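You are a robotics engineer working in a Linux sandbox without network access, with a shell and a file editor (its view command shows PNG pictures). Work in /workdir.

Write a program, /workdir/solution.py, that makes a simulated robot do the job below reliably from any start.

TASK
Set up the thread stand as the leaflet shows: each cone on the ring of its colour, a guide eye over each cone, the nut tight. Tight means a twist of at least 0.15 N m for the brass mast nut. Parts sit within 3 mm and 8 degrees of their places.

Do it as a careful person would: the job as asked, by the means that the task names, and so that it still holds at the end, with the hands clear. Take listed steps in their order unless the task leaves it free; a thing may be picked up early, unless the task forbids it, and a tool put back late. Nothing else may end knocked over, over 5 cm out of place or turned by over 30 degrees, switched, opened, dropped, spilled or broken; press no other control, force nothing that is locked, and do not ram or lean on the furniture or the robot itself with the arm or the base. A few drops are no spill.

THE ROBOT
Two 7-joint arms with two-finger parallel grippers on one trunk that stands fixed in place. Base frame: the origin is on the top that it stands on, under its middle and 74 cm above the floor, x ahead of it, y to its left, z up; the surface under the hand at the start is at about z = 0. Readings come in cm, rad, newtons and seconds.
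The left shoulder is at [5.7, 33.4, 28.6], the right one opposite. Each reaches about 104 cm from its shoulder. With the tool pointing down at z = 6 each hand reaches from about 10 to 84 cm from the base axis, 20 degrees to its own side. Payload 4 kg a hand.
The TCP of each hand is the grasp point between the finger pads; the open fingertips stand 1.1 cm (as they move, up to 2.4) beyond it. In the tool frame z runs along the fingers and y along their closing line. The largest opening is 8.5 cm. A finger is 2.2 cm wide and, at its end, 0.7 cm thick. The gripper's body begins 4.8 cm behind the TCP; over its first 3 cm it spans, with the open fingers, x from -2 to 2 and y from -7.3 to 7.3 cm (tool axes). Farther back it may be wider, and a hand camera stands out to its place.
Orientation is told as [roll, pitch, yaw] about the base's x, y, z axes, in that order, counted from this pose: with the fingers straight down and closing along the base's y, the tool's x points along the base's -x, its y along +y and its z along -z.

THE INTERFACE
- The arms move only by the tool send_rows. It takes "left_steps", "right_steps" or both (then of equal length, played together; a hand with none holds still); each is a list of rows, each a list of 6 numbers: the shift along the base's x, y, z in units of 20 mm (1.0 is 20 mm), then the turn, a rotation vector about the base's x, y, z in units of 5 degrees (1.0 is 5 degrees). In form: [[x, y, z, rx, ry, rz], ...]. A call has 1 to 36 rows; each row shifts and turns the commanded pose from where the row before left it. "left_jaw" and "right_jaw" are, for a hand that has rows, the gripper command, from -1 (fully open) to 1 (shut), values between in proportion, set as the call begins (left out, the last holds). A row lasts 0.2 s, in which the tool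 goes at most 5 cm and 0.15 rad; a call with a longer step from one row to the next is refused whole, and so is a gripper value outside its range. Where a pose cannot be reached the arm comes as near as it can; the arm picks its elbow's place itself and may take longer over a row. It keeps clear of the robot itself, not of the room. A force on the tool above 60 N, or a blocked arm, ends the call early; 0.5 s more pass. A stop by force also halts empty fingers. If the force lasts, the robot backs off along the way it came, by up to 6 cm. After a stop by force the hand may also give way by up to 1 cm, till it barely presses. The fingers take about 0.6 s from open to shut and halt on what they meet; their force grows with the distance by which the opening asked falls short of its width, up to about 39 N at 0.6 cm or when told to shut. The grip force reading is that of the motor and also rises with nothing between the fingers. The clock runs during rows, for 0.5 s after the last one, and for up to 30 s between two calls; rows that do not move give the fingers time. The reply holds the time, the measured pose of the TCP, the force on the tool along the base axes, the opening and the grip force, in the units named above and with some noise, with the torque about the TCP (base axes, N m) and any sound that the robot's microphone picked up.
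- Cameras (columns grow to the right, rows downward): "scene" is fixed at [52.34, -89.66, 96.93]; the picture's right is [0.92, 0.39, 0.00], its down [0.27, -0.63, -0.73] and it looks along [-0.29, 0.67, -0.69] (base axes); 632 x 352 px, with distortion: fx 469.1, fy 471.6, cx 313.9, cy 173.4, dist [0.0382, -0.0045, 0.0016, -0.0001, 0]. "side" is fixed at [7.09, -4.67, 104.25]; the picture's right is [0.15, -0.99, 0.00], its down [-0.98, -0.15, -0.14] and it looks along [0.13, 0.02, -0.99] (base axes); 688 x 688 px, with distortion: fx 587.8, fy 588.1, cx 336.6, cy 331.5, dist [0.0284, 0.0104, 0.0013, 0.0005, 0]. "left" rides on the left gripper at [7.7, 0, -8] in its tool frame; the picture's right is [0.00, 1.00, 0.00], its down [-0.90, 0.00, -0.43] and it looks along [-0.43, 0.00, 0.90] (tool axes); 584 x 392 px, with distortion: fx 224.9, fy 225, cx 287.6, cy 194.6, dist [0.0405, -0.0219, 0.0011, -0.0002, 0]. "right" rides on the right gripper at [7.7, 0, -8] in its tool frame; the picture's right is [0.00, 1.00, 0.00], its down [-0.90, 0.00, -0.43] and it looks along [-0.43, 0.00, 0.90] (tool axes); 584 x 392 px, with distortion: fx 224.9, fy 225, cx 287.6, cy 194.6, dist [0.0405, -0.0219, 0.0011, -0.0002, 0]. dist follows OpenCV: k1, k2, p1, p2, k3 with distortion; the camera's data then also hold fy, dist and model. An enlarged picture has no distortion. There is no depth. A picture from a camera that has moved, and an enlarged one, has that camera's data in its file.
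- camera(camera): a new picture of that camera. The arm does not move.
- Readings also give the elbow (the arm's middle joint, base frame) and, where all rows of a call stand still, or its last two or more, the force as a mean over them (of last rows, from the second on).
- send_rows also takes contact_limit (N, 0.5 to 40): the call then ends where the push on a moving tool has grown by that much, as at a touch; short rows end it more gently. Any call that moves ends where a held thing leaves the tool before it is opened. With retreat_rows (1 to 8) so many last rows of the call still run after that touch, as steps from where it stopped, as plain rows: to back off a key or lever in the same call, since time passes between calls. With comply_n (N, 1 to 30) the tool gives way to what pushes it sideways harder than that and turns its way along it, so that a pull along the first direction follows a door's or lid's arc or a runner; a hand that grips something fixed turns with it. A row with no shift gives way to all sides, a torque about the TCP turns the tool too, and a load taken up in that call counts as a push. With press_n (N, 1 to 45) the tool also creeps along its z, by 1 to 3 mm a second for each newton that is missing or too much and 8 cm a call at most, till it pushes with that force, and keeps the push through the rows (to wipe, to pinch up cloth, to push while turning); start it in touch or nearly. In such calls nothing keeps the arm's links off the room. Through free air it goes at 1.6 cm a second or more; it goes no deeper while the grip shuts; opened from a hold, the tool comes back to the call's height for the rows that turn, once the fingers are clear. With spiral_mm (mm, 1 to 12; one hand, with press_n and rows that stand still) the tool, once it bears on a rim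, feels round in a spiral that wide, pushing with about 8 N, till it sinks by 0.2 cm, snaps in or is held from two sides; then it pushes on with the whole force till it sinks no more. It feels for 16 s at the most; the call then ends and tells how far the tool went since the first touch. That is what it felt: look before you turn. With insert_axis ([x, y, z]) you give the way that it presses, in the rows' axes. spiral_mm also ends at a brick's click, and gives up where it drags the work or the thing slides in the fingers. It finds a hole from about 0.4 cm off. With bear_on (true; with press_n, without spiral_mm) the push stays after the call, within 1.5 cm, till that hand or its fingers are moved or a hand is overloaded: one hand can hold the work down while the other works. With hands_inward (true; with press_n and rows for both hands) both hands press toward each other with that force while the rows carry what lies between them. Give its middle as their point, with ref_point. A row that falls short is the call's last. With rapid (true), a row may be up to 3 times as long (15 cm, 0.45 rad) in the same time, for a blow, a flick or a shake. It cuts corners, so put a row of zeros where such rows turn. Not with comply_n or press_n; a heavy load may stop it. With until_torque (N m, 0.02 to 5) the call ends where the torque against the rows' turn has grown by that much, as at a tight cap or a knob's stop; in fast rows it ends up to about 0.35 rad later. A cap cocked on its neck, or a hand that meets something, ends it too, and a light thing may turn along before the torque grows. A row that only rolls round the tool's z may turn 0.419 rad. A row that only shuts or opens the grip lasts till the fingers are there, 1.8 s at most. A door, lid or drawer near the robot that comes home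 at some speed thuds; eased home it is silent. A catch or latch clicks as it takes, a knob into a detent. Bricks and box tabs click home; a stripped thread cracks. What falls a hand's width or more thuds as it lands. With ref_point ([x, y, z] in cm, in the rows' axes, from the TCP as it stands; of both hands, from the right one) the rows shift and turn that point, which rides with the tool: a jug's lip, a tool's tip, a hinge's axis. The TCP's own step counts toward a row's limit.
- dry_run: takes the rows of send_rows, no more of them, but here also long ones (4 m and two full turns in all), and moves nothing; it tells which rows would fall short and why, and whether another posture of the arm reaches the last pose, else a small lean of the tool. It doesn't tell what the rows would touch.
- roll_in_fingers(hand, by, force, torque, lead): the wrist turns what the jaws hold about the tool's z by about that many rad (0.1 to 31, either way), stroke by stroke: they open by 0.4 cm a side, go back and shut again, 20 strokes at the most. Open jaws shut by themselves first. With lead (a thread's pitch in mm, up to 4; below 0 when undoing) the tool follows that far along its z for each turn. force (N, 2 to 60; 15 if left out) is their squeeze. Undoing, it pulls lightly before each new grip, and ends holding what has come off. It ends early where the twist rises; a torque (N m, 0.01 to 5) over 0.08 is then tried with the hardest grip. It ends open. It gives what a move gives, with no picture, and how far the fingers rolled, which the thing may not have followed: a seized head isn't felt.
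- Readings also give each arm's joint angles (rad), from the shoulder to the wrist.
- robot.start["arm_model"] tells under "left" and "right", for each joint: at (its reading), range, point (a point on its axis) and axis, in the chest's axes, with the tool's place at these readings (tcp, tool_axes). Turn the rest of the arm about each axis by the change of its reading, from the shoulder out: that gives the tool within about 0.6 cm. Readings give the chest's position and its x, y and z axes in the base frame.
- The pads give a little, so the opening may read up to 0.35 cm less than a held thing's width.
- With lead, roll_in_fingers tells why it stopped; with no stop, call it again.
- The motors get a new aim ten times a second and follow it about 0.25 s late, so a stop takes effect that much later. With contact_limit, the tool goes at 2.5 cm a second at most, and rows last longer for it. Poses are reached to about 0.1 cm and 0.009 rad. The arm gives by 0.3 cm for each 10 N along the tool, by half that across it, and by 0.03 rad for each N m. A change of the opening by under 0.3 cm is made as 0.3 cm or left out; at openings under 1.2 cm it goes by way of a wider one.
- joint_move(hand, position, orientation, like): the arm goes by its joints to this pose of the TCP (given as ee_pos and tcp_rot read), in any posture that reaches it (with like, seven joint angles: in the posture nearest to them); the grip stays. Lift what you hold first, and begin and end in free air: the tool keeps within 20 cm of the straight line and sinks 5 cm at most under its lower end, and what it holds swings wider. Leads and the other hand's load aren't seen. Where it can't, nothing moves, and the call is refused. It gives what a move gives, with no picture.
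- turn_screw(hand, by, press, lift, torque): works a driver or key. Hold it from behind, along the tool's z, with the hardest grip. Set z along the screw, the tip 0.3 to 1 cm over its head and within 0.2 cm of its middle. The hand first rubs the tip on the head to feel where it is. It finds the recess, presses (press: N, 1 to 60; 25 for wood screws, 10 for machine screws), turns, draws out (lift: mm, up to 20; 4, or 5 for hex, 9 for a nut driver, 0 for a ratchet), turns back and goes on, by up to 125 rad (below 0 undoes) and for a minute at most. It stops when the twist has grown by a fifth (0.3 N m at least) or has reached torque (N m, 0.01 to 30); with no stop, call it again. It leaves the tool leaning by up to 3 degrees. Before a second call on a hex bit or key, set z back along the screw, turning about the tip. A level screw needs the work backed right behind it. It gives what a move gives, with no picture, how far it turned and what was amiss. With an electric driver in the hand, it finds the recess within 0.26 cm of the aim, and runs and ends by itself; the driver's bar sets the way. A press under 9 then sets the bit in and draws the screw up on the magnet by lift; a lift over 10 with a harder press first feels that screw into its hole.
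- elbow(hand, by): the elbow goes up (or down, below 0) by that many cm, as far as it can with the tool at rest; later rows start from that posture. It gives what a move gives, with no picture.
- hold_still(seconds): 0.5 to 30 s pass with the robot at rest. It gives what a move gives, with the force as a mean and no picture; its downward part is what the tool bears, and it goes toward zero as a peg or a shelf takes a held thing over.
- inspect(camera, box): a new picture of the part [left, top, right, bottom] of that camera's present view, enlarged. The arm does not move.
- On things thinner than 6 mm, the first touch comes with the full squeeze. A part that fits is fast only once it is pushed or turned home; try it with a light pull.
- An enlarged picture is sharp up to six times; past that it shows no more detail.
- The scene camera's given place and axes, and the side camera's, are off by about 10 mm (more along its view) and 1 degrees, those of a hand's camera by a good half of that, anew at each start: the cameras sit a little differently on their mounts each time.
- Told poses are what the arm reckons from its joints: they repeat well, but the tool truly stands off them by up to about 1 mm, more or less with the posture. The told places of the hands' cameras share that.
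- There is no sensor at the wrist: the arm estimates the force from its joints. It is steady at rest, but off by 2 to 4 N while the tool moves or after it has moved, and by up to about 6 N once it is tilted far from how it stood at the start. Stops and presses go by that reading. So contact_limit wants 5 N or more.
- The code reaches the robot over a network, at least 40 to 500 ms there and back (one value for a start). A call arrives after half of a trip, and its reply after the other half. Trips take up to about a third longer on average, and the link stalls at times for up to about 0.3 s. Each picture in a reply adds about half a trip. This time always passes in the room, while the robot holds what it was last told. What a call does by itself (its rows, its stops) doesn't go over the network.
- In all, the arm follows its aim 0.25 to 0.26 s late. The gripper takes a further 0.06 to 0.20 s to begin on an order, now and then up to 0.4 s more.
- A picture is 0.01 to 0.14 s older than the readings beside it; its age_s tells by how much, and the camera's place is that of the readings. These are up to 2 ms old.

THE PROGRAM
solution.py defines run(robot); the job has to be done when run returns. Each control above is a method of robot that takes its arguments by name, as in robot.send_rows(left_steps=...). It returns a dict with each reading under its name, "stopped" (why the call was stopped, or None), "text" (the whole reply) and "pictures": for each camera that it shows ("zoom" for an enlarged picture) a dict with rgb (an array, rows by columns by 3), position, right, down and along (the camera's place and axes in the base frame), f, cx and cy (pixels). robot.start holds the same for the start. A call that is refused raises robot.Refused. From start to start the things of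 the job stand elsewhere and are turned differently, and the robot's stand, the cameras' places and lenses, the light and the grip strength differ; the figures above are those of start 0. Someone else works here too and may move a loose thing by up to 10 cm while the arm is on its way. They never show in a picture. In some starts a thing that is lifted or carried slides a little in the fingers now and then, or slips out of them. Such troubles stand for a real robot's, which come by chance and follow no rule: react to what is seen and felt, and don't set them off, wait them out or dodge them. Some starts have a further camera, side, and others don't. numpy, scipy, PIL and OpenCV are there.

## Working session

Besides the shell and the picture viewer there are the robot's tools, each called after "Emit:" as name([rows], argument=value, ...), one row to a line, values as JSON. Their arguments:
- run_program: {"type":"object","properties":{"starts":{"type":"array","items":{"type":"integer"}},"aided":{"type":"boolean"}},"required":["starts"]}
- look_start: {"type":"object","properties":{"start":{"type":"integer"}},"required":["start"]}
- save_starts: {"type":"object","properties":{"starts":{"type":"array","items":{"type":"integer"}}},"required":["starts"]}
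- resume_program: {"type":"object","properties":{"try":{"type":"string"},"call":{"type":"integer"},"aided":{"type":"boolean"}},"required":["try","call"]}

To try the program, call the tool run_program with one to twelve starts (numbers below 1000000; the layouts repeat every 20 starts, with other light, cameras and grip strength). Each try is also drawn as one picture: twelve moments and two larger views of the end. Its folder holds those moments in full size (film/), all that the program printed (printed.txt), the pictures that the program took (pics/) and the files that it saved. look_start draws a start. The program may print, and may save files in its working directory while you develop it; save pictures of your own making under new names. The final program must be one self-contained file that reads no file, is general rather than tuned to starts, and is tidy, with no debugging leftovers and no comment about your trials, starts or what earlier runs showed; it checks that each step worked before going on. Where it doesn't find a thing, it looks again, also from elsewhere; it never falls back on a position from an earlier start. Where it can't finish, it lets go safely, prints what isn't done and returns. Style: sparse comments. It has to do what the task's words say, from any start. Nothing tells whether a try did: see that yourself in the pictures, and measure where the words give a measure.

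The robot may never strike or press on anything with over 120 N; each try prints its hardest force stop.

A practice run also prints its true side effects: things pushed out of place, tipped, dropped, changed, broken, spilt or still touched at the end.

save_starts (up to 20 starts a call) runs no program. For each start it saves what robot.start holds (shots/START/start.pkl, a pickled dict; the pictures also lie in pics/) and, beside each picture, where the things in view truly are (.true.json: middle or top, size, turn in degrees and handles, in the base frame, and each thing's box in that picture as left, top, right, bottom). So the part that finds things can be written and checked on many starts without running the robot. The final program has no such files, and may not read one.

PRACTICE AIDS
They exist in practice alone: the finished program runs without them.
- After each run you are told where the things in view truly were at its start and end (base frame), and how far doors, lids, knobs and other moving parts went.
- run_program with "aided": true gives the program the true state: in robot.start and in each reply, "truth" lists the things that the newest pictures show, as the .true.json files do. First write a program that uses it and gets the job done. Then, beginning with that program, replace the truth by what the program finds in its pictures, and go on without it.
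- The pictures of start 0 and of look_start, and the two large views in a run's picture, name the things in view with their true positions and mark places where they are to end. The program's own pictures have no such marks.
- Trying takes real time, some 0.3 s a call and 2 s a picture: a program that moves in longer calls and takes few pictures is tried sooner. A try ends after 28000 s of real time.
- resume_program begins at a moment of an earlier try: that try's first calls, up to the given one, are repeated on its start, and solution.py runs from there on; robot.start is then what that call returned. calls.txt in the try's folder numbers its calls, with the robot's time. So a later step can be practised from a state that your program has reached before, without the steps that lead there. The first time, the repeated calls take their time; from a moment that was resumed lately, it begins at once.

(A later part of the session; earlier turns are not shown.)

```bash
cd /workdir/dev/src; cat d_find.py d_fit.py d_tumbled.py
```

```text
# Finding things from afar

CORNERS = np.array([[0, 0], [1, 0], [1, 1], [0, 1]])


def log_colours(view, points):
    return np.log(view.sample(view.project(points)) + 6)


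def typical(values):
    values = values.reshape(-1, values.shape[-1])
    values = values[~np.isnan(values).any(1)]
    return np.median(values, 0) if len(values) else np.full(values.shape[1], np.nan)


def colour_name(tint):
    """The name of a log colour taken relative to a grey."""
    red, green, blue = tint
    if red - green > 0.6 and red - blue > 0.5:
        return "red"
    if min(red, green) - blue > 0.4:
        return "yellow"
    if blue - red > 0.25 and blue - green > 0.2:
        return "blue"
    if green - red > 0.2 and green - blue > 0.15:
        return "green"
    return ""


class Level:
    """A view redrawn from above on the level plane at height z, in log colours."""

    def __init__(self, view, z, cell=0.125):
        corners = view.on_level(view.size * CORNERS, z)[:, :2]
        span = 1.7 * (view.place[2] - z)
        self.low = np.maximum(corners.min(0), view.place[:2] - span)
        high = np.maximum(np.minimum(corners.max(0), view.place[:2] + span), self.low + 1)
        self.z, self.cell = z, cell
        x, y = (np.arange(a, b, cell) for a, b in zip(self.low, high))
        self.colours = log_colours(view, np.stack(np.broadcast_arrays(x[:, None], y[None, :], z), -1))
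        self.light = self.colours.mean(2)

    def around(self, image, radius, count):
        pad = int(radius / self.cell) + 2
        wide = np.pad(image, pad, constant_values=np.nan)
        rows, columns = image.shape
        steps = np.round(circle([0, 0, 0], radius / self.cell, count)[:, :2]).astype(int) + pad
        return np.stack([wide[i:i + rows, j:j + columns] for i, j in steps])

    def peaks(self, contrasts, spare, least, most=12):
        """Places where all but `spare` of the contrasts exceed `least`, with their scores."""
        contrasts = np.sort(np.nan_to_num(contrasts, nan=-0.1), axis=0)
        score = cv2.GaussianBlur(contrasts[spare:spare + 3].mean(0), (0, 0), 1.0)
        width = int(2.0 / self.cell) | 1
        tops = np.argwhere((score == cv2.dilate(score, np.ones((width, width)))) & (contrasts[spare] > least))
        tops = sorted(tops, key=lambda top: -score[tuple(top)])[:most]
        return [(np.r_[self.low + top * self.cell, self.z], float(score[tuple(top)])) for top in tops]


def ground_colour(view, place, radius):
    return typical(log_colours(view, circle([place[0], place[1], 0], radius, 24)))


def on_foot(top, kind):
    return top - KINDS[kind].height * UP


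def find_washers(view):
    level = Level(view, 0.5, 0.2)
    contrasts = level.around(level.light, 3.3, 16) - level.around(level.light, 2.1, 16)
    for place, score in level.peaks(contrasts, 3, 0.12):
        face = log_colours(view, np.vstack([circle(place, radius) for radius in (1.1, 1.6, 2.1)]))
        tint = typical(face) - ground_colour(view, place, 3.6)
        uneven = np.nanmedian(np.abs(face - typical(face)))
        FEAT("washer", place, score, tint.mean(), np.ptp(tint), tint[0] - tint[2], uneven)
        if -1.3 < tint.mean() < -0.25 and np.ptp(tint) < 0.3 and uneven < 0.12:
            yield Thing("washer", place * [1, 1, 0], score=score)


def find_bored(view, kind, face_radius):
    """Places where a plain top face surrounds a dark bore, with the face's colour relative to the table."""
    level = Level(view, KINDS[kind].height)
    bore = cv2.GaussianBlur(level.light, (0, 0), 1.0)
    for place, score in level.peaks(level.around(level.light, face_radius, 12) - bore, 0, 0.2):
        face = log_colours(view, np.vstack([circle(place, face_radius * share) for share in (0.85, 1.15)]))
        if np.isnan(face).any():
            continue
        rim = log_colours(view, circle(place, 2.2 * face_radius + 0.3)).mean(1)
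        drop = np.nanquantile(typical(face).mean() - np.r_[rim, typical(face).mean()], 0.75)
        yield place, score, typical(face) - ground_colour(view, place, 4.5), float(face.std(0).max()), drop


def find_holders(view):
    for place, score, tint, uneven, drop in find_bored(view, "holder", 0.9):
        FEAT("holder", place, score, tint.mean(), tint[0] - tint[2], tint[1] - tint[2], uneven, drop)
        if score > 0.7 and tint.mean() > 0.15 and 0 < tint[0] - tint[2] < 0.65 and uneven < 0.14 and drop > 0.2:
            yield Thing("holder", on_foot(place, "holder"), score=score)


def find_nuts(view):
    for place, score, tint, uneven, drop in find_bored(view, "nut", 0.75):
        outside = typical(log_colours(view, circle(place, 2.3))) - ground_colour(view, place, 4.5)
        FEAT("nut", place, score, tint.mean(), tint[0] - tint[2], tint[1] - tint[2], uneven, outside[0] - outside[2])
        if tint[0] - tint[2] > 0.7 and tint[1] - tint[2] > 0.5 and uneven < 0.25 and outside[0] - outside[2] < 0.3:
            yield Thing("nut", on_foot(place, "nut"), score=score)


def cone_colour(view, top):
    """The commonest colour of the thread under a cone's white tube, and its share."""
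    white = typical(log_colours(view, circle(top, 1.14)))
    names = [colour_name(tint) for tint in log_colours(view, circle(top - UP, 1.8, 24)) - white]
    colour = max(("green", *RING_COLOURS), key=names.count)
    return colour, names.count(colour) / len(names)


def find_cones(view):
    level = Level(view, KINDS["cone"].height, 0.08)
    pale = level.colours.min(2)
    contrasts = level.around(pale, 1.14, 16) - np.maximum(level.around(pale, 0.75, 16), level.around(pale, 0.3, 16))
    for place, score in level.peaks(contrasts, 2, 0.2):
        colour, share = cone_colour(view, place)
        FEAT("cone", place, score, share)
        if score > 0.35 and share > 0.35:
            yield Thing("cone", on_foot(place, "cone"), colour=colour, score=score)


def find_guides(view):
    level = Level(view, 1.1)
    contrasts = level.around(level.light, 2.0, 16) - level.around(level.light, 0.7, 16)
    yaws = np.radians(np.arange(0, 120, 2.0))
    along = heading(yaws[:, None, None] + THIRD * np.arange(3)[:, None])
    across = np.cross(UP, along)
    for place, _ in level.peaks(contrasts, 7, 0.2):
        best = (0, None, None)
        for dx, dy in product(np.arange(-0.4, 0.5, 0.2), repeat=2):
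            hub = np.array([place[0] + dx, place[1] + dy, 0.45])
            arms = hub + along * np.array([2.6, 3.4, 4.2])[:, None]
            light = [log_colours(view, points).mean(-1) for points in
                     (arms, arms + 0.8 * across, arms - 0.8 * across, hub + PIN_CIRCLE * along + 0.33 * across,
                      hub + PIN_CIRCLE * along - 0.33 * across)]
            dark = np.nan_to_num(np.minimum(light[1], light[2]) - light[0]).mean(2)
            eyes = np.nan_to_num(np.minimum(light[3], light[4]) - light[0][..., 2:])[..., 0]
            scores = np.sort(np.minimum(dark, 0.6) + np.minimum(eyes, 1.5) / 2, axis=1) @ [0.2, 0.6, 0.2]
            scores = np.where(np.median(dark, axis=1) > 0.15, scores, 0)
            best = max(best, (scores.max(), hub, yaws[scores.argmax()]), key=lambda entry: entry[0])
        FEAT("guide", place, best[0])
        if best[0] > 0.55:
            yield Thing("guide", best[1] * [1, 1, 0], best[2], score=best[0])


def find_blocks(view):
    level = Level(view, 0.8, 0.25)
    warm = level.colours[..., 0] - level.colours[..., 2]
    contrasts = level.around(warm, 2.7, 16) - level.around(warm, 5.2, 16)
    sides = heading(np.radians(np.arange(0, 90, 3.0))[:, None, None] + np.arange(4)[:, None] * np.pi / 2)
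    rim = np.array([-2.75, -1.4, 0, 1.4, 2.75])[:, None] * np.cross(UP, sides)
    for place, _ in level.peaks(contrasts, 5, 0.35):
        best = (0, None)
        for dx, dy in product(np.arange(-0.9, 1.0, 0.3), repeat=2):
            middle = place + [dx, dy, 0]
            inner, outer = (log_colours(view, middle + rim + sides * reach) @ [1, 0, -1] for reach in (2.8, 3.8))
            score = np.sort(np.nan_to_num(inner - outer).reshape(len(sides), -1), axis=1)[:, 4:9].mean(1).max()
            best = max(best, (score, middle), key=lambda entry: entry[0])
        if best[1] is None:
            continue
        tint = typical(log_colours(view, circle(best[1], 2.6))) - ground_colour(view, best[1], 5.5)
        FEAT("block", place, best[0], tint[0] - tint[2], tint[0] - tint[1])
        if best[0] > 0.55 and 0.1 < tint[0] - tint[1] < 0.7:
            yield Thing("block", best[1] * [1, 1, 0], score=best[0])


def ring_colour(view, centre):
    white = typical(log_colours(view, circle(centre, 3.8)))
    red, green, blue = typical(log_colours(view, circle(centre, 3.1))) - white
    leads = {"red": red - green, "yellow": green - blue, "blue": blue - green}
    return max(leads, key=leads.get)


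def find_bases(view):
    """A pale disc with three rings; its yaw points to one of the pins."""
    level = Level(view, DISC_TOP, 0.25)
    pale = level.colours.min(2)
    yaws = np.radians(np.arange(0, 120, 3.0))
    pins = PIN_CIRCLE * heading(yaws[:, None, None] + THIRD * np.arange(3)[:, None])
    for place, _ in level.peaks(level.around(pale, 9.0, 24) - level.around(pale, 10.2, 24), 10, 0.15, 4):
        outside, inside = (log_colours(view, pins + circle(place, radius)).min(-1) for radius in (3.85, 3.0))
        scores = np.clip(np.nan_to_num(outside - inside), -0.4, 0.4).mean((1, 2))
        FEAT("base", place, scores.max())
        if scores.max() > 0.07:
            yield Thing("base", place * [1, 1, 0], yaws[scores.argmax()], score=scores.max())


FINDERS = {"washer": find_washers, "holder": find_holders, "cone": find_cones, "guide": find_guides,
           "nut": find_nuts, "block": find_blocks}


def leaflet_scores(views, guesses):
    """How well a pale board stands out along its outline, for each guess (x, y, yaw) of its lower edge."""
    half, shares = LEAFLET_WIDTH / 2, np.linspace(0.08, 0.92, 6)
    length = np.hypot(LEAFLET_RUN, LEAFLET_HEIGHT)
    slope = np.array([LEAFLET_RUN, 0, LEAFLET_HEIGHT]) / length
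    sideways = np.array([0, 1.0, 0])
    edges = [(slope * height + sideways * half * (2 * share - 1), slope * way)
             for height, way in ((0, -1), (length, 1)) for share in shares]
    edges += [(slope * length * share + sideways * half * way, sideways * way) for way in (-1, 1) for share in shares]
    spots, outward = np.array(edges).transpose(1, 0, 2)
    local = np.stack([spots - 1.2 * outward, spots + 1.6 * outward])
    local[..., 2] = np.maximum(local[..., 2], 0)
    along = heading(guesses[:, 2])[:, None, None]
    points = (np.c_[guesses[:, :2], np.zeros(len(guesses))][:, None, None] + local[..., :1] * along
              + local[..., 1:2] * np.cross(UP, along) + local[..., 2:] * UP)
    total = np.zeros(len(guesses))
    for view in views:
        pale = view.sample(view.project(points), np.log(view.rgb.min(2) + 6))
        contrast = np.clip(np.nan_to_num(pale[:, 0] - pale[:, 1]), -0.4, 0.4)
        facing = np.einsum("nj,nj->n", view.place - points[:, 0, 0], slope[0] * UP - slope[2] * along[:, 0, 0]) > 3
        total += contrast.mean(1) * facing
    return total / 0.4


def find_leaflet(views, near):
    """The middle of the lower edge and the yaw of the leaflet that faces a point."""
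    yaws, depths, offsets = np.meshgrid(np.radians(np.arange(-100, 101, 4)), np.arange(12, 46, 1.5), np.arange(-30, 31, 2))
    yaws, depths, offsets = yaws.ravel(), depths.ravel()[:, None], offsets.ravel()[:, None]
    guesses = np.c_[(near + depths * heading(yaws) + offsets * heading(yaws + np.pi / 2))[:, :2], yaws]
    for shrink in (1, 0.5, 0.25):
        scores = leaflet_scores(views, guesses)
        nudges = np.array(list(product((-1, 0, 1), repeat=3))) * [1, 1, 0.04] * shrink
        guesses = (guesses[np.argsort(-scores)[:30], None] + nudges).reshape(-1, 3)
    scores = leaflet_scores(views, guesses)
    return tuple(guesses[scores.argmax()]), scores.max()


# Fitting outlines

FINEST_STEP = 0.1


@dataclass
class Frame:
    """Where an outline lies; `match` is the share of its visible edge points that the pictures bear out."""
    place: np.ndarray
    axes: np.ndarray
    match: float = 0.0

    @property
    def yaw(self):
        return float(np.arctan2(self.axes[1, 0], self.axes[0, 0]))

    def moved(self, twists, pivot=0.0):
        """Shifted, turned about the point at height `pivot`, and stretched along y, all in its own axes."""
        axes = self.axes @ turn_matrix(twists[..., 3:6]) * (1 + twists[..., None, 6:] * [0, 1, 0])
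        return Frame(self.place + (twists[..., :3] + pivot * UP) @ self.axes.T - pivot * axes[..., 2], axes)

    def points(self, local):
        return self.place[..., None, :] + local @ np.swapaxes(self.axes, -1, -2)


def visible_rows(view, outline, frame, cover):
    points, normals = frame.points(outline[:, :3]), outline[:, 6:9] @ frame.axes.T
    rays = view.place - points
    lengths = np.linalg.norm(rays, axis=1, keepdims=True)
    level = rays - np.outer(rays @ frame.axes[:, 2], frame.axes[:, 2])
    facing = np.sum(normals * level, 1) / np.maximum(np.linalg.norm(level, axis=1), 1e-6)
    shows = ((outline[:, 9] == 0) | (outline[:, 9] * facing > 0.05)) & view.inside(view.project(points), 4)
    steps = np.linspace(0, 1, 48)[:, None, None] ** 1.5 * (lengths - 4.3) + 0.3
    return outline[shows & (cover.gap(points + steps * rays / lengths).min(0) > 0)]


def outline_contrast(view, rows, frames, width):
    inside, outside = (log_colours(view, frames.points(rows[:, :3] + way * width * rows[:, 6:9])) for way in (-1, 1))
    change = np.nan_to_num(inside - outside)
    contrast = np.where(rows[:, 10] == 0, np.abs(change).max(-1), (change * rows[:, 10:11]).max(-1))
    return np.minimum(contrast, 0.5).mean(1)


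def search_outline(views, visible, frame, span, pivot):
    """The frame within `span` (three shifts, three turns, a stretch) at which the outline has the most contrast."""
    offsets = np.vstack(visible)[:, :3] - pivot * UP
    levers = np.r_[1, 1, 1, [np.linalg.norm(np.cross(axis, offsets), axis=1).max() for axis in np.eye(3)], np.abs(offsets[:, 1]).max()]
    step = FINEST_STEP
    while np.prod(2 * np.ceil(span * levers / step) + 1) > 4000:
        step *= 1.25
    counts = np.ceil(span * levers / step)
    guesses = np.array(list(product(*(np.arange(-count, count + 1) for count in counts)))) * step / levers
    nudges = np.array(list(product(*((-1, 0, 1) if count else (0,) for count in counts)))) / levers
    while True:
        frames = frame.moved(guesses, pivot)
        scores = sum(outline_contrast(view, rows[::len(rows) // 120 + 1], frames, 0.8 * step)
                     for view, rows in zip(views, visible) if len(rows))
        if step < 0.7 * FINEST_STEP:
            return frame.moved(guesses[scores.argmax()], pivot)
        step /= 2
        guesses = (guesses[np.argsort(-scores)[:8], None] + nudges * step).reshape(-1, 7)


def find_edges(view, rows, frame, window):
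    """For each row the strongest edge within `window` pixels: of the clear ones the points, pixels and normals."""
    pixels, ahead, outward = (view.project(frame.points(rows[:, :3] + 0.01 * way)) for way in (0, rows[:, 3:6], rows[:, 6:9]))
    normals = (ahead - pixels)[:, ::-1] * [1, -1]
    normals *= (np.sign(np.sum(normals * (outward - pixels), 1)) / np.linalg.norm(normals, axis=1))[:, None]
    along = normals[:, ::-1] * [1, -1]
    offsets = np.arange(-window - 1.5, window + 1.6, 0.5)
    line = pixels[:, None] + offsets[:, None] * normals[:, None]
    colours = np.mean([view.sample(line + shift * along[:, None]) for shift in (-1.5, 0, 1.5)], axis=0)
    change = np.nan_to_num(colours[:, :-4] - colours[:, 4:])
    strength = np.linalg.norm(change, axis=2) * ((change.max(2) + change.min(2)) * rows[:, 10:11] >= 0)
    peak = (strength[:, 1:-1] >= strength[:, :-2]) & (strength[:, 1:-1] > strength[:, 2:])
    best = (peak * strength[:, 1:-1] / (1 + (offsets[3:-3] / window) ** 2)).argmax(1)
    every = np.arange(len(rows))
    before, top, after = (strength[every, best + k] for k in range(3))
    found = offsets[best + 3] + 0.25 * np.clip((before - after) / np.minimum(before - 2 * top + after, -1e-6), -1, 1)
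    clear = peak[every, best] & (top > 2.5 + 0.04 * np.nan_to_num(colours[every, best + 3]).mean(1))
    return rows[clear, :3], (pixels + found[:, None] * normals)[clear], normals[clear]


def edge_misses(views, edges, frame):
    return np.concatenate([np.sum((view.project(frame.points(points)) - pixels) * normals, 1)
                           for view, (points, pixels, normals) in zip(views, edges)])


def soften(misses, softness):
    """Residuals in which stray edges count little, and many edge points as a few dozen."""
    return np.sign(misses) * np.sqrt(np.log1p((misses / softness) ** 2) * 40 / max(len(misses), 40))


def refine_outline(views, visible, frame, freedom, pivot):
    basis = np.diag(freedom)[freedom > 0]
    sharpness = np.mean([view.pixels_per_cm(frame.place + pivot * UP) for view in views])
    shares = np.zeros(len(basis))
    for reach in (0.1, 0.05, 0.025, 0):
        window = np.ceil(max(reach * sharpness, 3))
        edges = [find_edges(view, rows, frame.moved(shares @ basis, pivot), window) for view, rows in zip(views, visible)]
        shares = least_squares(lambda trial: np.r_[soften(edge_misses(views, edges, frame.moved(trial @ basis, pivot)), window / 4), trial],
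                               shares, max_nfev=15).x
    fitted = frame.moved(shares @ basis, pivot)
    close = np.abs(edge_misses(views, edges, fitted)) < 0.8 + 0.012 * sharpness
    fitted.match = close.sum() / sum(len(rows) for rows in visible)
    SHOW(views, visible, fitted, edges)
    return fitted


def fit_mount(views, edges, frame, turn_freedom):
    """A thing's frame and the camera's mount that agree best with its edges in several views, and the miss in pixels."""
    def unpack(shares):
        return frame.moved(np.r_[shares[:2], 0, 0, 0, turn_freedom * shares[2], 0]), shares[3:] * np.repeat([1.0, 0.015], 3)

    def misses(fitted, mount):
        return edge_misses([view.remount(mount) for view in views], edges, fitted)

    best = unpack(least_squares(lambda shares: np.r_[misses(*unpack(shares)), shares], np.zeros(9), loss="soft_l1").x)
    return *best, float(np.median(np.abs(misses(*best))))


def fit_outline(views, outline, frame, span, freedom, cover, pivot=0.0):
    """Search within `span`, then fit to the edges; `freedom` tells how far each shift and turn is likely to go."""
    for stage, limits in ((search_outline, span), (refine_outline, freedom)):
        visible = [visible_rows(view, outline, frame, cover) for view in views]
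        if len(visible[0]) < 16:
            return Frame(frame.place, frame.axes)
        frame = stage(views, visible, frame, np.r_[limits, 0.0][:7], pivot)
    return frame


# Finding a part that has fallen
#
# A lie is its middle and its axis; its body is bounded by two rims (radius, height over the middle).

BODIES = {"washer": [(2.7, -0.37), (2.7, 0.37)], "holder": [(1.88, -1.7), (1.42, 1.7)], "cone": [(2.88, -4.12), (2.17, 3.69)]}
RESTING_TILTS = {"washer": [0, 0.25, 0.5, 0.8], "holder": [0, 1.69, 1.69, np.pi], "cone": [0, 1.66, 1.66, 1.66]}


def unit(vectors):
    return vectors / np.maximum(np.linalg.norm(vectors, axis=-1, keepdims=True), 1e-9)


def body_points(kind, lies):
    middles, axes = lies[..., None, :3], lies[..., None, 3:]
    across, ring = unit(np.cross(axes, [0.6, 0.8, -0.4])), circle([0, 0, 0], 1, 20)
    spokes = ring[:, :1] * across + ring[:, 1:2] * np.cross(axes, across)
    return np.concatenate([middles + z * axes + radius * spokes for radius, z in BODIES[kind]], -2)


def lowest(kind, lies):
    return body_points(kind, lies)[..., 2].min(-1)


class Silhouettes:
    """Tells how well lies of a part agree with some views; `ground` is the table's log colour."""

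    def __init__(self, views, ground, kind, colour):
        self.views, self.kind, self.layers = views, kind, []
        self.dice = np.random.default_rng(0)
        for view in views:
            tint = np.log(view.rgb + 6) - ground.astype(np.float32)
            red, green, blue = np.moveaxis(tint, -1, 0)
            leads = {"washer": [-0.35 - tint.mean(2), 0.55 - np.ptp(tint, axis=2)],
                     "holder": [3 * (red - blue - 0.06), 2 * (0.6 - red + blue), tint.mean(2) + 0.6],
                     "red": [red - green - 0.5], "yellow": [green - blue - 0.55], "blue": [blue - green - 0.1]}
            self.layers.append(np.dstack([tint, np.clip(np.min(leads[colour or kind], 0) / 0.25, 0, 1)]))

    def agreement(self, view, layers, lies, width):
        """The share of the silhouette that has the part's colour inside and another outside, and a holder's dark bore."""
        pixels = view.project(body_points(self.kind, lies))
        corners = np.take_along_axis(pixels, (pixels @ circle([0, 0, 0], 1, 24)[:, :2].T).argmax(1)[..., None], 1)
        sides = np.roll(corners, -1, 1) - corners
        spots = corners[:, :, None] + sides[:, :, None] * np.array([[0.15], [0.5], [0.85]])
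        step = unit(sides[..., ::-1] * [1, -1])[:, :, None] * max(width * view.pixels_per_cm(lies[0, :3]), 1.5)
        inside, outside, within = (np.nan_to_num(view.sample(points, layers)) for points in
                                   (spots - step, spots + step, 0.7 * spots + 0.3 * pixels.mean(1)[:, None, None]))
        contrast = np.abs(inside - outside)[..., :3].max(-1)
        scores = np.average((inside[..., 3] * contrast / (contrast + 0.15)).mean(2), 1, np.linalg.norm(sides, axis=2) + 1e-6)
        scores *= within[..., 3].mean((1, 2))
        if self.kind == "holder":
            facing = np.sum(unit(view.place - lies[:, :3]) * lies[:, 3:], 1, keepdims=True)
            bore = view.sample(view.project(lies[:, :3] + np.sign(facing) * BODIES["holder"][1][1] * lies[:, 3:]), layers)
            dark = np.clip(within[..., :3].mean((1, 2, 3)) - np.nan_to_num(bore[:, :3]).mean(1), 0, 0.8) / 0.8
            scores *= 1 - 0.4 * np.abs(facing[:, 0]) * (1 - dark)
        return scores

    def scores(self, lies, width):
        return np.mean([self.agreement(view, layers, lies, width) for view, layers in zip(self.views, self.layers)], 0)

    def improve(self, lies):
        """The best lie and its score after a random search from these."""
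        for spread in np.geomspace(0.5, 0.03, 12):
            trials = self.dice.choice(lies, 250) + self.dice.normal(size=(250, 6)) * spread * np.repeat([1, 0.45], 3)
            trials[:, 3:] = unit(trials[:, 3:])
            trials[:, 2] -= np.minimum(lowest(self.kind, trials), 0)
            lies = np.vstack([lies, trials, lies * [1, 1, 1, -1, -1, -1]])
            scores = self.scores(lies, 0.08 + 0.6 * spread)
            lies = lies[np.argsort(-scores)[:12]]
        return lies[0], scores.max()

    def search(self, is_free, count=12000):
        """Likely lies with their scores, the best first: at different places in one view, differently turned in several."""
        view = self.views[0]
        pixels = self.dice.permutation(np.argwhere(cv2.blur(self.layers[0][..., 3], (5, 5)) > 0.6))[:count, ::-1]
        tilts, yaws = self.dice.choice(RESTING_TILTS[self.kind], count)[:, None], self.dice.uniform(0, 2 * np.pi, count)
        lies = np.c_[np.zeros((count, 3)), heading(yaws) * np.sin(tilts) + UP * np.cos(tilts)]
        pixels = pixels[is_free(view.on_level(pixels, 2.5))]
        if not len(pixels):
            return []
        heights = self.dice.choice([0, 0, 0, DISC_TOP, DISC_TOP, 3], count) - lowest(self.kind, lies)
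        lies[:, :3] = view.on_level(self.dice.choice(pixels, count), heights[:, None])
        lies, found = lies[np.argsort(-self.scores(lies, 0.5))], []
        weights = np.repeat([0.4, 0] if len(self.views) == 1 else [0, 1.2], 3)
        while len(lies) and len(found) < 6:
            alike = np.linalg.norm((lies - lies[0]) * weights, axis=1) < 1
            found.append(self.improve(lies[alike][:12]))
            lies = lies[~alike]
        return sorted((entry for entry in found if is_free(entry[0][:3])), key=lambda entry: -entry[1])
```

```bash
cd /workdir/dev/src; cat e_room.py f_arm.py g_scene.py
```

```text
# Clearances

ROBOT_POSTS = [(0, 0, 5.6, 0, 7), (3, 0, 3.8, 7, 17), (-2, 0, 4.2, 7, 17), (-7, 0, 4.5, 7, 17), (0, 0, 2.6, 0, 120),
               (6, 33, 5.0, 0, 20), (6, 33, 7.0, 21, 35), (6, -33, 5.0, 0, 20), (6, -33, 7.0, 21, 35)]


def hand_balls(opening):
    """Balls (x, y, z, radius) in the tool frame that fill the hand and wrist."""
    half, tip = opening / 2, finger_reach(opening)
    balls = [(0, 0, -7, 2.2), (0, 0, -11.5, 4.2), (0, 0, -16, 4.2), (0, 0, -21, 4.5), (0, 0, -26, 4.8),
             (0, 0, -31, 6), (5.5, 0, -15, 2.4)]
    for side in (-1, 1):
        balls += [(0, 2.5 * side, -7, 2.2), (-4.2, side, -9.6, 1.6), (-4.2, side, -11, 1.6),
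                  (6.8, 1.1 * side, -9.8, 1.9), (9.0, 1.1 * side, -8.8, 1.9), (5.5, 2.8 * side, -15, 2.4),
                  (0, (half + 0.75) * side, tip - 3.1, 1.2)]
        for x in (-1, 1):
            balls += [(0.75 * x, (half + 0.35) * side, tip - 0.35, 0.38), (0.4 * x, (half + 0.7) * side, tip - 1.6, 0.8),
                      (0.6 * x, (half + 1.85) * side, tip - 5.1, 1.3), (0.7 * x, 5.3 * side, -7, 1.5)]
    return np.array(balls)


@dataclass
class Obstacles:
    """Upright posts (x, y, radius, foot, top), balls (x, y, z, radius) and leaflets (x, y, yaw) backed by a wall."""
    posts: list
    balls: list
    leaflets: list

    def wall_gap(self, points):
        gaps = [LEAFLET_DEPTH - (points - [x, y, 0]) @ heading(yaw) for x, y, yaw in self.leaflets[:1]]
        return gaps[0] if gaps else np.full(points.shape[:-1], 99.0)

    def gap(self, points):
        x, y, z = np.moveaxis(points, -1, 0)
        gap = self.wall_gap(points) - 1.5
        for px, py, radius, foot, top in self.posts:
            out, over = np.hypot(x - px, y - py) - radius, np.maximum(z - top, foot - z if foot else -99)
            gap = np.minimum(gap, np.where((out > 0) & (over > 0), np.hypot(out, over), np.maximum(out, over)))
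        for ball in self.balls:
            gap = np.minimum(gap, np.linalg.norm(points - ball[:3], axis=-1) - ball[3])
        for px, py, yaw in self.leaflets:
            offset = points - [px, py, 0]
            depth, across = offset @ heading(yaw), np.abs(offset @ heading(yaw + np.pi / 2))
            face = (z * LEAFLET_RUN - depth * LEAFLET_HEIGHT) / np.hypot(LEAFLET_RUN, LEAFLET_HEIGHT)
            gap = np.minimum(gap, np.maximum.reduce([face, across - LEAFLET_WIDTH / 2, z - LEAFLET_HEIGHT]) - 1.0)
        return gap

    def clearance(self, poses, opening, load=()):
        """For each pose, the least gap of the hand and its load (balls about the TCP, upright) to anything."""
        poses, balls = np.atleast_2d(poses), hand_balls(opening)
        points = poses[:, None, :3] + np.einsum("nij,kj->nki", tool_axes(poses), balls[:, :3])
        gaps = self.gap(points) - balls[:, 3]
        bulky = balls[:, 3] > 1.4
        gaps[:, bulky] = np.minimum(gaps[:, bulky], points[:, bulky, 2] - balls[bulky, 3])
        if len(load):
            load = np.array(load)
            gaps = np.hstack([gaps, self.gap(poses[:, None, :3] + load[:, :3]) - load[:, 3]])
        return gaps.min(1)


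# Motion

WRIST_BACK = 31.0
WRIST_SPAN = (25.0, 71.5)
ELBOW_REACH = 49.0
TWIST_RANGE = np.radians([8, 318])


def raised(poses, by):
    return poses + by * np.eye(5)[2]


def at_height(poses, z):
    return np.c_[poses[:, :2], z, poses[:, 3:]]


class Rig:
    """The robot with its newest readings."""

    def __init__(self, robot):
        self.robot = robot
        self.readings = robot.start

    def call(self, control, **arguments):
        try:
            reply = getattr(self.robot, control)(**arguments)
        except self.robot.Refused as refusal:
            raise Trouble(f"{control} was refused: {refusal}") from refusal
        if "left_ee_pos" in reply:
            self.readings = reply
        return reply


class Arm:
    def __init__(self, rig, name):
        self.rig, self.name, self.side = rig, name, HANDS[name]
        start = rig.robot.start
        self.shoulder = np.add(start["chest position"], start["arm_model"][name]["point"][1])
        self.lens = start["pictures"][name]
        self.mount = np.zeros(6)
        self.calibrated = self.emptied = False
        self.aim, self.aim_axes = self.place, self.axes

    def read(self, what):
        return np.array(self.rig.readings[f"{self.name}_{what}"], float)

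    @property
    def place(self):
        return self.read("ee_pos")

    @property
    def axes(self):
        return Rotation.from_euler("xyz", self.read("tcp_rot")).as_matrix() @ FINGERS_DOWN

    @property
    def opening(self):
        return float(self.read("opening"))

    @property
    def pose(self):
        """The commanded pose."""
        yaw = np.arctan2(-self.aim_axes[0, 1], self.aim_axes[1, 1])
        lean = np.arctan2(-self.aim_axes[:, 2] @ heading(yaw), -self.aim_axes[2, 2])
        return np.r_[self.aim, yaw, lean]

    def balls(self):
        """Balls that fill the arm as it stands."""
        elbow, wrist = self.read("elbow"), self.place - WRIST_BACK * self.axes[:, 2]
        links = np.vstack([np.linspace(self.shoulder, elbow, 6)[1:], np.linspace(elbow, wrist, 5)[1:]])
        hand = np.linspace(wrist, self.place - 6 * self.axes[:, 2], 4)
        return [np.r_[point, 7.0] for point in links] + [np.r_[point, 10.0] for point in hand]

    @property
    def elbow_sag(self):
        """How far the elbow is below the highest place that it could have."""
        elbow, axis = self.read("elbow") - self.shoulder, self.place - WRIST_BACK * self.axes[:, 2] - self.shoulder
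        axis /= np.linalg.norm(axis)
        out = elbow - (elbow @ axis) * axis
        return float(np.linalg.norm(out) * np.hypot(*axis[:2]) - out[2])

    def to_polar(self, poses):
        """(radius, bearing, z, twist, lean) about the shoulder; the last joint bounds the twist."""
        poses = np.asarray(poses, float)
        dx, dy = poses[..., 0] - self.shoulder[0], poses[..., 1] - self.shoulder[1]
        bearing = np.arctan2(dy, dx)
        twist = (self.side * (poses[..., 3] - bearing) + 0.3) % (2 * np.pi) - 0.3
        return np.stack([np.hypot(dx, dy), bearing, poses[..., 2], twist, poses[..., 4]], -1)

    def from_polar(self, polar):
        radius, bearing, z, twist, lean = np.moveaxis(np.asarray(polar, float), -1, 0)
        return np.stack([self.shoulder[0] + radius * np.cos(bearing), self.shoulder[1] + radius * np.sin(bearing),
                         z, bearing + self.side * twist, lean], -1)

    def reach_margin(self, poses):
        poses = np.atleast_2d(poses)
        span = np.linalg.norm(poses[:, :3] - WRIST_BACK * tool_axes(poses)[:, :, 2] - self.shoulder, axis=1)
        return np.minimum(span - WRIST_SPAN[0], WRIST_SPAN[1] - span)

    def can_take(self, poses):
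        twist = self.to_polar(np.atleast_2d(poses))[:, 3]
        return (self.reach_margin(poses) > 0) & (twist >= TWIST_RANGE[0]) & (twist <= TWIST_RANGE[1])

    def trace(self, corners):
        """Poses a row apart along a line through polar corners."""
        poses = []
        for start, end in zip(corners, corners[1:]):
            fine = self.from_polar(np.linspace(start, end, 9))
            shift = np.linalg.norm(np.diff(fine[:, :3], axis=0), axis=1).max() * 8
            turn = np.hypot(*(fine[-1, 3:] - fine[0, 3:]))
            if shift > 0.02 or turn > 0.002:
                poses.append(self.from_polar(np.linspace(start, end, int(max(shift / 3.5, turn / 0.135)) + 2)[1:]))
        return np.vstack(poses) if poses else self.from_polar(corners[-1:])

    def routes(self, goal, obstacles, opening, load, floor):
        """Ways to the goal that rise, swing round the shoulder and come down: clear and short ones first."""
        start, end = self.to_polar(self.pose), self.to_polar(goal)
        expected = np.pi - 0.3 - self.read("joint angles")[6]
        start[3] = expected + wrap(start[3] - expected)
        ends = np.array([self.pose, goal])
        least = min(0.3, *(obstacles.clearance(ends, opening, load) - 0.2))
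        wanted = min(3.0, *(obstacles.clearance(at_height(ends, np.maximum(ends[:, 2], floor)), opening, load) - 0.2))
        ranked = []
        for rise, radius, timing, slope in product((0, 4, 9, 16, 24), (None, 30, 24, 19, 38), (0.5, 0, 1), (0, 1)):
            if slope and abs(start[2] - end[2]) < 5:
                continue
            first, last = start.copy(), end.copy()
            first[2], last[2] = np.maximum([start[2], end[2]] if slope else [max(start[2], end[2])] * 2, floor) + rise
            out, back = first.copy(), last.copy()
            if radius:
                out[0] = back[0] = radius
            if timing == 0.5:
                middle = [out, back]
            else:
                turned = (out if timing == 0 else back).copy()
                turned[3:] = (back if timing == 0 else out)[3:]
                middle = [out, turned, back]
            path = self.trace([start, first, *middle, last, end])
            gaps = obstacles.clearance(path, opening, load)
            short = min(self.reach_margin(path).min() - min(0, *self.reach_margin(ends)), 0)
            cost = len(path) + 60 * (wanted - gaps[path[:, 2] > floor - 0.1].min(initial=wanted)) - 40 * short + 10 * slope
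            if gaps.min() > least:
                ranked.append((cost, len(ranked), path))
                if len(ranked) == 1 and cost == len(path):
                    yield ranked.pop()[2]
        yield from (path for _, _, path in sorted(ranked)[:5])

    def rows(self, poses, start=None):
        places = np.vstack([self.aim if start is None else start[:3], np.asarray(poses)[:, :3]])
        axes = [self.aim_axes if start is None else tool_axes(start), *tool_axes(poses)]
        turns = np.degrees([turn_between(a, b) for a, b in zip(axes, axes[1:])])
        return np.hstack([np.diff(places, axis=0) / 2, turns / 5]).tolist()

    def falls_short(self, poses):
        picks = np.unique(np.linspace(0, len(poses) - 1, 36).round().astype(int))
        reply = self.rig.call("dry_run", **{f"{self.name}_steps": self.rows(poses[picks])})
        DRY(self, reply)
        return "fall short" in reply["text"]

    def follow(self, poses, opening=None, **options):
        """Send the hand through the poses; False if it was stopped or fell short."""
        poses = np.atleast_2d(poses)
        if opening is not None:
            options[f"{self.name}_jaw"] = float(np.clip(1 - opening / 4.25, -1, 1))
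        for first in range(0, len(poses), 36):
            leg, origin = poses[first:first + 36], self.aim
            reply = self.rig.call("send_rows", **{f"{self.name}_steps": self.rows(leg)}, **options)
            self.aim, self.aim_axes = leg[-1, :3].copy(), tool_axes(leg[-1])
            miss, twist = self.place - self.aim, turn_between(self.aim_axes, self.axes)
            dbg("    move", self.name, leg[-1], "miss", miss, twist * 1000, "F", self.read("contact_force"), "sag %.0f" % self.elbow_sag, "E", self.read("elbow").round(), "o", self.opening, (reply["stopped"] or "")[:200], reply.get("sound", ""))
            self.emptied |= "left the tool" in (reply["stopped"] or "")
            if reply["stopped"] or np.linalg.norm(miss) > 0.6 or np.linalg.norm(twist) > 0.04:
                self.resync(origin if "contact_limit" in options else None)
                return False
            self.aim = self.aim + 0.2 * miss
            self.aim_axes = turn_matrix(0.2 * twist) @ self.aim_axes
        return True

    def resync(self, origin=None):
        """After a stop the commanded pose is where the tool got to, on the line from `origin` if it kept to one."""
        place = self.place
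        if origin is not None and np.linalg.norm(self.aim - origin) > 0.01:
            along = (self.aim - origin) / np.linalg.norm(self.aim - origin)
            on_line = origin + along * ((place - origin) @ along)
            if np.linalg.norm(on_line - place) < 0.3 and np.linalg.norm(turn_between(self.aim_axes, self.axes)) < 0.02:
                self.aim = on_line
                return
        self.aim, self.aim_axes = place, self.axes

    def line(self, goal, step=2.5):
        start = self.pose
        change = np.array(goal, float) - start
        change[3] = wrap(change[3])
        count = int(max(np.linalg.norm(change[:3]) / step, np.hypot(*change[3:]) / 0.12)) + 1
        return start + np.linspace(0, 1, count + 1)[1:, None] * change

    def slide(self, goal, step=2.5, **options):
        return self.follow(self.line(goal, step), **options)

    def shift_to(self, z, step=2.5, **options):
        goal = self.pose
        goal[2] = z
        return self.slide(goal, step, **options)

    def set_jaws(self, opening):
        self.emptied = False
        self.follow([self.pose] * (3 + int(abs(opening - self.opening) / 2.5)), opening)

    def feel_down(self, width, force):
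        """Feel for a hole in a spiral `width` mm wide, and push into it."""
        reply = self.rig.call("send_rows", **{f"{self.name}_steps": [[0] * 6] * 3}, press_n=force, spiral_mm=width,
                              insert_axis=[0, 0, -1])
        dbg("    spiral", reply["text"][-300:])
        self.resync()

    def mind_elbow(self, obstacles):
        """Put the elbow up again where it has swung far out, or toward a wall."""
        if self.elbow_sag > (0.4 if obstacles.wall_gap(self.read("elbow")) < 18 else 8):
            dbg("    ELBOW wall gap %.1f sag %.1f" % (obstacles.wall_gap(self.read("elbow")), self.elbow_sag))
            self.rig.call("elbow", hand=self.name, by=self.elbow_sag + 0.5)
            dbg("    ELBOW raised, wall gap %.1f sag now %.1f" % (obstacles.wall_gap(self.read("elbow")), self.elbow_sag), self.place - self.aim)
            self.resync()

    def follow_route(self, path, obstacles, opening):
        if obstacles.wall_gap(self.shoulder) > ELBOW_REACH:
            return self.follow(path, opening)
        for first in range(0, len(path), 2):
            if not self.follow(path[first:first + 2], opening):
                return False
            self.mind_elbow(obstacles)
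        return True

    def travel(self, goal, obstacles, load=(), floor=0.0, then=None, opening=None, reshape=None):
        """Go to the goal by a clear route, reshaped if that is in reach, from which the poses `then` are in reach too."""
        self.mind_elbow(obstacles)
        width = max(self.opening, opening or 0)
        for route in islice(self.routes(np.asarray(goal, float), obstacles, width, load, floor), 3):
            for path in (reshape(route), route) if reshape else (route,):
                if not self.falls_short(path if then is None else np.vstack([path, then])):
                    return self.follow_route(path, obstacles, opening)
        return False

    def camera_pose(self, camera, yaw, lean=0.0):
        """The pose that puts the hand's camera at a point."""
        pose = np.array([0, 0, 0, yaw, lean], float)
        pose[:3] = camera - tool_axes(pose) @ HAND_CAMERA
        return pose

    def picture(self, box=None):
        if box is None:
            return View(self.rig.call("camera", camera=self.name)["pictures"][self.name], self.mount)
        return View(self.rig.call("inspect", camera=self.name, box=[int(v) for v in box])["pictures"]["zoom"], self.mount)

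    def look_at(self, points, margin):
        """An enlarged picture of the points with `margin` cm around them."""
        told = np.column_stack([[0, 1, 0], [-0.9026, 0, -0.4305], [-0.4305, 0, 0.9026]])
        right, down, along = (self.axes @ told).T
        view = View(dict(self.lens, position=self.place + self.axes @ HAND_CAMERA, right=right, down=down, along=along),
                    self.mount)
        points = np.atleast_2d(points)
        pixels, pad = view.project(points), margin * view.pixels_per_cm(points.mean(0))
        low, high = pixels.min(0) - pad, pixels.max(0) + pad
        half = view.size / 2 * np.clip(((high - low) / view.size).max(), 1 / 6, 1)
        middle = np.clip((low + high) / 2, half, view.size - half)
        return self.picture([*np.ceil(middle - half), *np.floor(middle + half)])


# Knowing where things are

SAFE_HEIGHT = 13.5
AHEAD = np.array([24.0, 0, 0])
YAWS = np.arange(48) * 2 * np.pi / 48
NEAREST_FIRST = np.array(sorted(wrap(YAWS[::4]), key=abs))
TILES = [[x, y, x + 219, y + 147] for x, y in product((0, 182, 365), (0, 105))]
LOOKOUTS = [[(31, 18, 42, 0, 0), (25, 19, 36, 0, 0.28)],
            [(36, 52, 42, 0.8, 0), (44, 6, 42, 0, 0.2), (8, 14, 36, -1.5, 0.2), (16, 62, 42, 1.5, 0.1), (52, 34, 42, 0, 0.3)]]
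CALIBRATION_VIEWS = [(0.7, (1, 9, 33)), (2.1, (-13, -9, 36)), (3.5, (-12, 9, 32)), (4.9, (1, -9, 34))]
LEAST_MATCH = {"base": 0.55, "block": 0.55, "cone": 0.5, "mast": 0.6}


class Scene:
    """What is known of the table, and the ways to look at it."""

    def __init__(self, robot):
        self.rig = Rig(robot)
        self.arms = [Arm(self.rig, name) for name in HANDS]
        self.base, self.base_in_doubt = Thing("base", AHEAD), True
        self.things, self.riders, self.leaflets = [self.base], [], []
        self.arm, self.resting = None, set()
        self.scanned = []

    def obstacles(self, arm=None, without=(), above=0.0):
        posts = [post for thing in self.things if thing not in without for post in thing.posts() if post[4] > above]
        balls = [ball for other in self.arms if arm and other is not arm for ball in other.balls()]
        return Obstacles(ROBOT_POSTS + posts, balls, self.leaflets)

    def cover(self, arm, thing):
        """What may hide the thing from the arm's camera."""
        around = self.obstacles(without=[thing], above=thing.place[2] + 0.1)
        balls = hand_balls(arm.opening)
        return Obstacles(around.posts, np.c_[arm.place + balls[:, :3] @ arm.axes.T, balls[:, 3]], [])

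    def go_to_any(self, arm, poses, margin=2.0):
        """Take the first of the poses that is clear and in reach."""
        poses, obstacles = np.array(poses, float), self.obstacles(arm)
        fit = arm.can_take(poses) & (obstacles.clearance(poses, 8.5) > margin)
        return any(arm.travel(pose, obstacles, floor=SAFE_HEIGHT + 2.5) for pose in poses[fit][:5])

    def rest(self, arm):
        """Park the arm high up, away from the work and from the wall."""
        if arm in self.resting:
            return
        twist = np.clip(arm.to_polar(arm.pose)[3], 1.0, 4.5)
        polar = np.array(list(product((30, 22), arm.side * np.radians([-25, -10, 10, 35, 55, 80, 110]), (42, 54), (twist, 1.5, 3, 4.5), [0])))
        poses = arm.from_polar(polar)
        away = np.linalg.norm(poses[:, :3] - self.base.place, axis=1)
        costs = np.abs(polar[:, 3] - twist) + 2 * np.abs(polar[:, 1] - arm.side) + 0.2 * polar[:, 2] - 0.05 * polar[:, 0]
        costs -= 0.5 * np.minimum(away, 55) + 2 * np.minimum(self.obstacles(arm).clearance(poses, 8.5), 8)
        poses, bearings = poses[np.argsort(costs)], polar[np.argsort(costs), 1]
        if not any(self.go_to_any(arm, poses[bearings == bearing], 3.0) for bearing in dict.fromkeys(bearings)):
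            raise Trouble(f"the {arm.name} arm has no way out")
        self.resting.add(arm)

    def use(self, arm):
        self.rest(next(other for other in self.arms if other is not arm))
        self.resting.discard(arm)
        self.arm = arm
        if not (arm.calibrated or self.base_in_doubt) and apart(arm.shoulder, self.base.place) < 68:
            arm.calibrated = self.calibrate(arm, self.base, 5.0)
            if not arm.calibrated:
                self.base_in_doubt = True
                raise Trouble("the base was not seen well enough to set the camera by")

    def calibrate(self, arm, thing, span):
        """Fit the camera's true place on the hand to pictures of a thing from four sides; tells whether they agree."""
        views, edges, outline = [], [], OUTLINES[thing.kind]
        turning = 0.1 * (KINDS[thing.kind].period > 0)
        bearing = np.arctan2(*(thing.place - arm.shoulder)[1::-1])
        for twist, offset in sorted(CALIBRATION_VIEWS, reverse=bool(arm.to_polar(arm.pose)[3] > 2.8)):
            yaws = bearing + arm.side * (twist + np.array([0, 0.3, -0.3]))
            poses = [arm.camera_pose(thing.place + turn_matrix(yaw * UP) @ (offset * np.array([1, mirror, 1])) + rise * UP, yaw)
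                     for rise in (0, 7) for mirror in (1, -1) for yaw in yaws]
            if self.go_to_any(arm, poses):
                frame, cover = Frame(thing.place, thing.axes), self.cover(arm, thing)
                view = arm.look_at(frame.points(outline[:, :3]), span)
                frame = fit_outline([view], outline, frame, [span, span, 0.6 * (span < 3), 0, 0, turning * span / 2],
                                    [1, 1, 1.5, 0.02, 0.02, turning], cover)
                dbg("  calibration view", thing.kind, "match %.2f" % frame.match, TRUE(thing, frame))
                if frame.match > LEAST_MATCH.get(thing.kind, 0.62):
                    views.append(view)
                    edges.append(find_edges(view, visible_rows(view, outline, frame, cover), frame, 3))
                    self.note(thing, frame)
                    span = 2.0
        if len(views) < 2:
            return False
        frame, mount, spread = fit_mount(views, edges, Frame(thing.place, thing.axes), turning)
        dbg("  mount", arm.name, mount[:3], mount[3:] * 1000, len(views), "spread %.2f" % spread, TRUE(thing, frame))
        if spread < 0.6:
            self.note(thing, frame)
            arm.mount = mount
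        return spread < 0.6

    def fit(self, arm, thing, span, rise=0.0, just_seen=False):
        """Where the thing stands, within `span` cm of where it is thought to, or None."""
        frame, outline = Frame(thing.place, thing.axes), OUTLINES[thing.kind]
        period = KINDS[thing.kind].period
        view = arm.look_at(frame.points(outline[:, :3]), span + 0.5)
        turn = min(period / 2, {"base": 0.25 * span, "guide": 0.3}.get(thing.kind, period))
        depth, rise = (0.3 * (rise > 0.25), rise) if arm.calibrated else (1.2, 1.5)
        frame = fit_outline([view], outline, frame, [span, span, depth, 0, 0, turn],
                            [1, 1, rise, 0, 0, 0.1 * (period > 0)], self.cover(arm, thing))
        dbg("  fit", thing.kind, thing.colour, frame.place, "yaw %.3f match %.2f" % (frame.yaw, frame.match), TRUE(thing, frame))
        if thing.kind == "cone" and cone_colour(view, frame.place + KINDS["cone"].height * UP)[0] != thing.colour:
            return None
        confirmed = just_seen and apart(frame.place, thing.place) < 0.15
        return frame if frame.match > (0.45 if confirmed else LEAST_MATCH.get(thing.kind, 0.62)) else None

    def note(self, thing, frame):
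        if thing is self.base:
            self.move_base(frame.place, frame.yaw)
        else:
            thing.place, thing.yaw = np.r_[frame.place[:2], thing.place[2]], frame.yaw

    def measure(self, arm, thing, span, rise=0.0, just_seen=False):
        frame = self.fit(arm, thing, span, rise, just_seen)
        if frame:
            self.note(thing, frame)
        return frame is not None

    def is_new(self, found, camera):
        room = Obstacles(ROBOT_POSTS, [], self.leaflets)
        if room.gap(np.linspace(found.place + KINDS[found.kind].height * UP, camera, 30)).min() < -1.2:
            return False
        if found.kind in BODIES and apart(found.place, self.base.place) < DISC_RADIUS + KINDS[found.kind].radius - 0.5:
            return False
        return all(apart(found.place, thing.place) > 0.8 * max(KINDS[thing.kind].radius, KINDS[found.kind].radius) + 1
                   for thing in self.things)

    def scan(self, arm, kinds):
        """Add the things of these kinds that the arm's camera shows from where it is."""
        views = [arm.picture(box) for box in TILES]
        self.scanned += [view.on_level(view.size * CORNERS, KINDS["cone"].height)[:, :2].astype(np.float32) for view in views]
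        found = [thing for view in views for kind in kinds for thing in FINDERS[kind](view)]
        refuted = []
        for thing in sorted(found, key=lambda thing: (-KINDS[thing.kind].height, -thing.score)):
            doubts = sum(other.kind == thing.kind and apart(other.place, thing.place) < 1 for other in refuted)
            if not doubts and self.is_new(thing, views[0].place):
                (self.things if self.measure(arm, thing, 0.8) else refuted).append(thing)

    def is_scanned(self, points):
        return all(any(cv2.pointPolygonTest(area, (x, y), False) >= 0 for area in self.scanned) for x, y, _ in points)

    def look_round(self, place):
        """Bring a camera over the surroundings of a place; gives its arm, or None."""
        for arm in sorted(self.arms, key=lambda arm: apart(arm.shoulder, place) + 25 * (arm in self.resting)):
            self.use(arm)
            poses = [arm.camera_pose(place * [1, 1, 0] + height * UP - back * heading(yaw), yaw, lean)
                     for height, back, lean in ((36, 7, 0), (44, 8, 0), (36, 16, -0.2), (36, -3, 0.3)) for yaw in arm.pose[3] + NEAREST_FIRST]
            if self.go_to_any(arm, poses, 3.0):
                return arm

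    def lookouts(self, near):
        """Bring the cameras to one lookout after another; yields the arm that is there."""
        for lookouts, arm in product(LOOKOUTS, sorted(self.arms, key=lambda arm: apart(arm.shoulder, near))):
            for x, y, z, yaw, lean in lookouts:
                self.use(arm)
                poses = [(x - back, arm.side * y, z, arm.side * (yaw + turn), lean) for back in (0, 6) for turn in (0, 0.6, 1.2)]
                dbg("lookout", arm.name, x, y)
                if self.go_to_any(arm, poses, 4.0):
                    yield arm

    def move_base(self, place, yaw):
        """Note a new pose of the base, for it and for what is fitted on it."""
        old_place, turn = self.base.place, wrap(yaw - self.base.yaw, THIRD)
        for thing in (self.base, *self.riders):
            thing.place = place * [1, 1, 0] + turn_matrix(turn * UP) @ (thing.place - old_place)
            thing.yaw += turn

    def spot_base(self, arm):
        """Whether the arm's camera shows the base, where it was or anywhere else."""
        known = Thing("base", self.base.place, self.base.yaw)
        for guess in (*sorted(find_bases(arm.picture()), key=lambda base: -base.score), known):
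            self.move_base(guess.place, guess.yaw)
            if self.measure(arm, self.base, 1.5):
                return True
        return False

    def find_base(self):
        doubted, self.base_in_doubt = self.base.place, True
        arm = self.look_round(doubted)
        if not (arm and self.spot_base(arm) or any(self.spot_base(arm) for arm in self.lookouts(doubted))):
            raise Trouble("the base was not found")
        self.base_in_doubt = False

    def all_of(self, kind):
        return [thing for thing in self.things if thing.kind == kind]

    def find_leaflets(self, near):
        views = [View(self.rig.call("camera", camera=name)["pictures"][name]) for name in self.rig.robot.start["pictures"]]
        leaflet, score = find_leaflet(views, near)
        dbg("leaflet", np.array(leaflet), "%.2f" % score, TRUE_LEAFLET(leaflet))
        if score > 0.8:
            self.leaflets = [leaflet] + [other for other in self.leaflets if apart(other, leaflet) > LEAFLET_WIDTH / 2]
```

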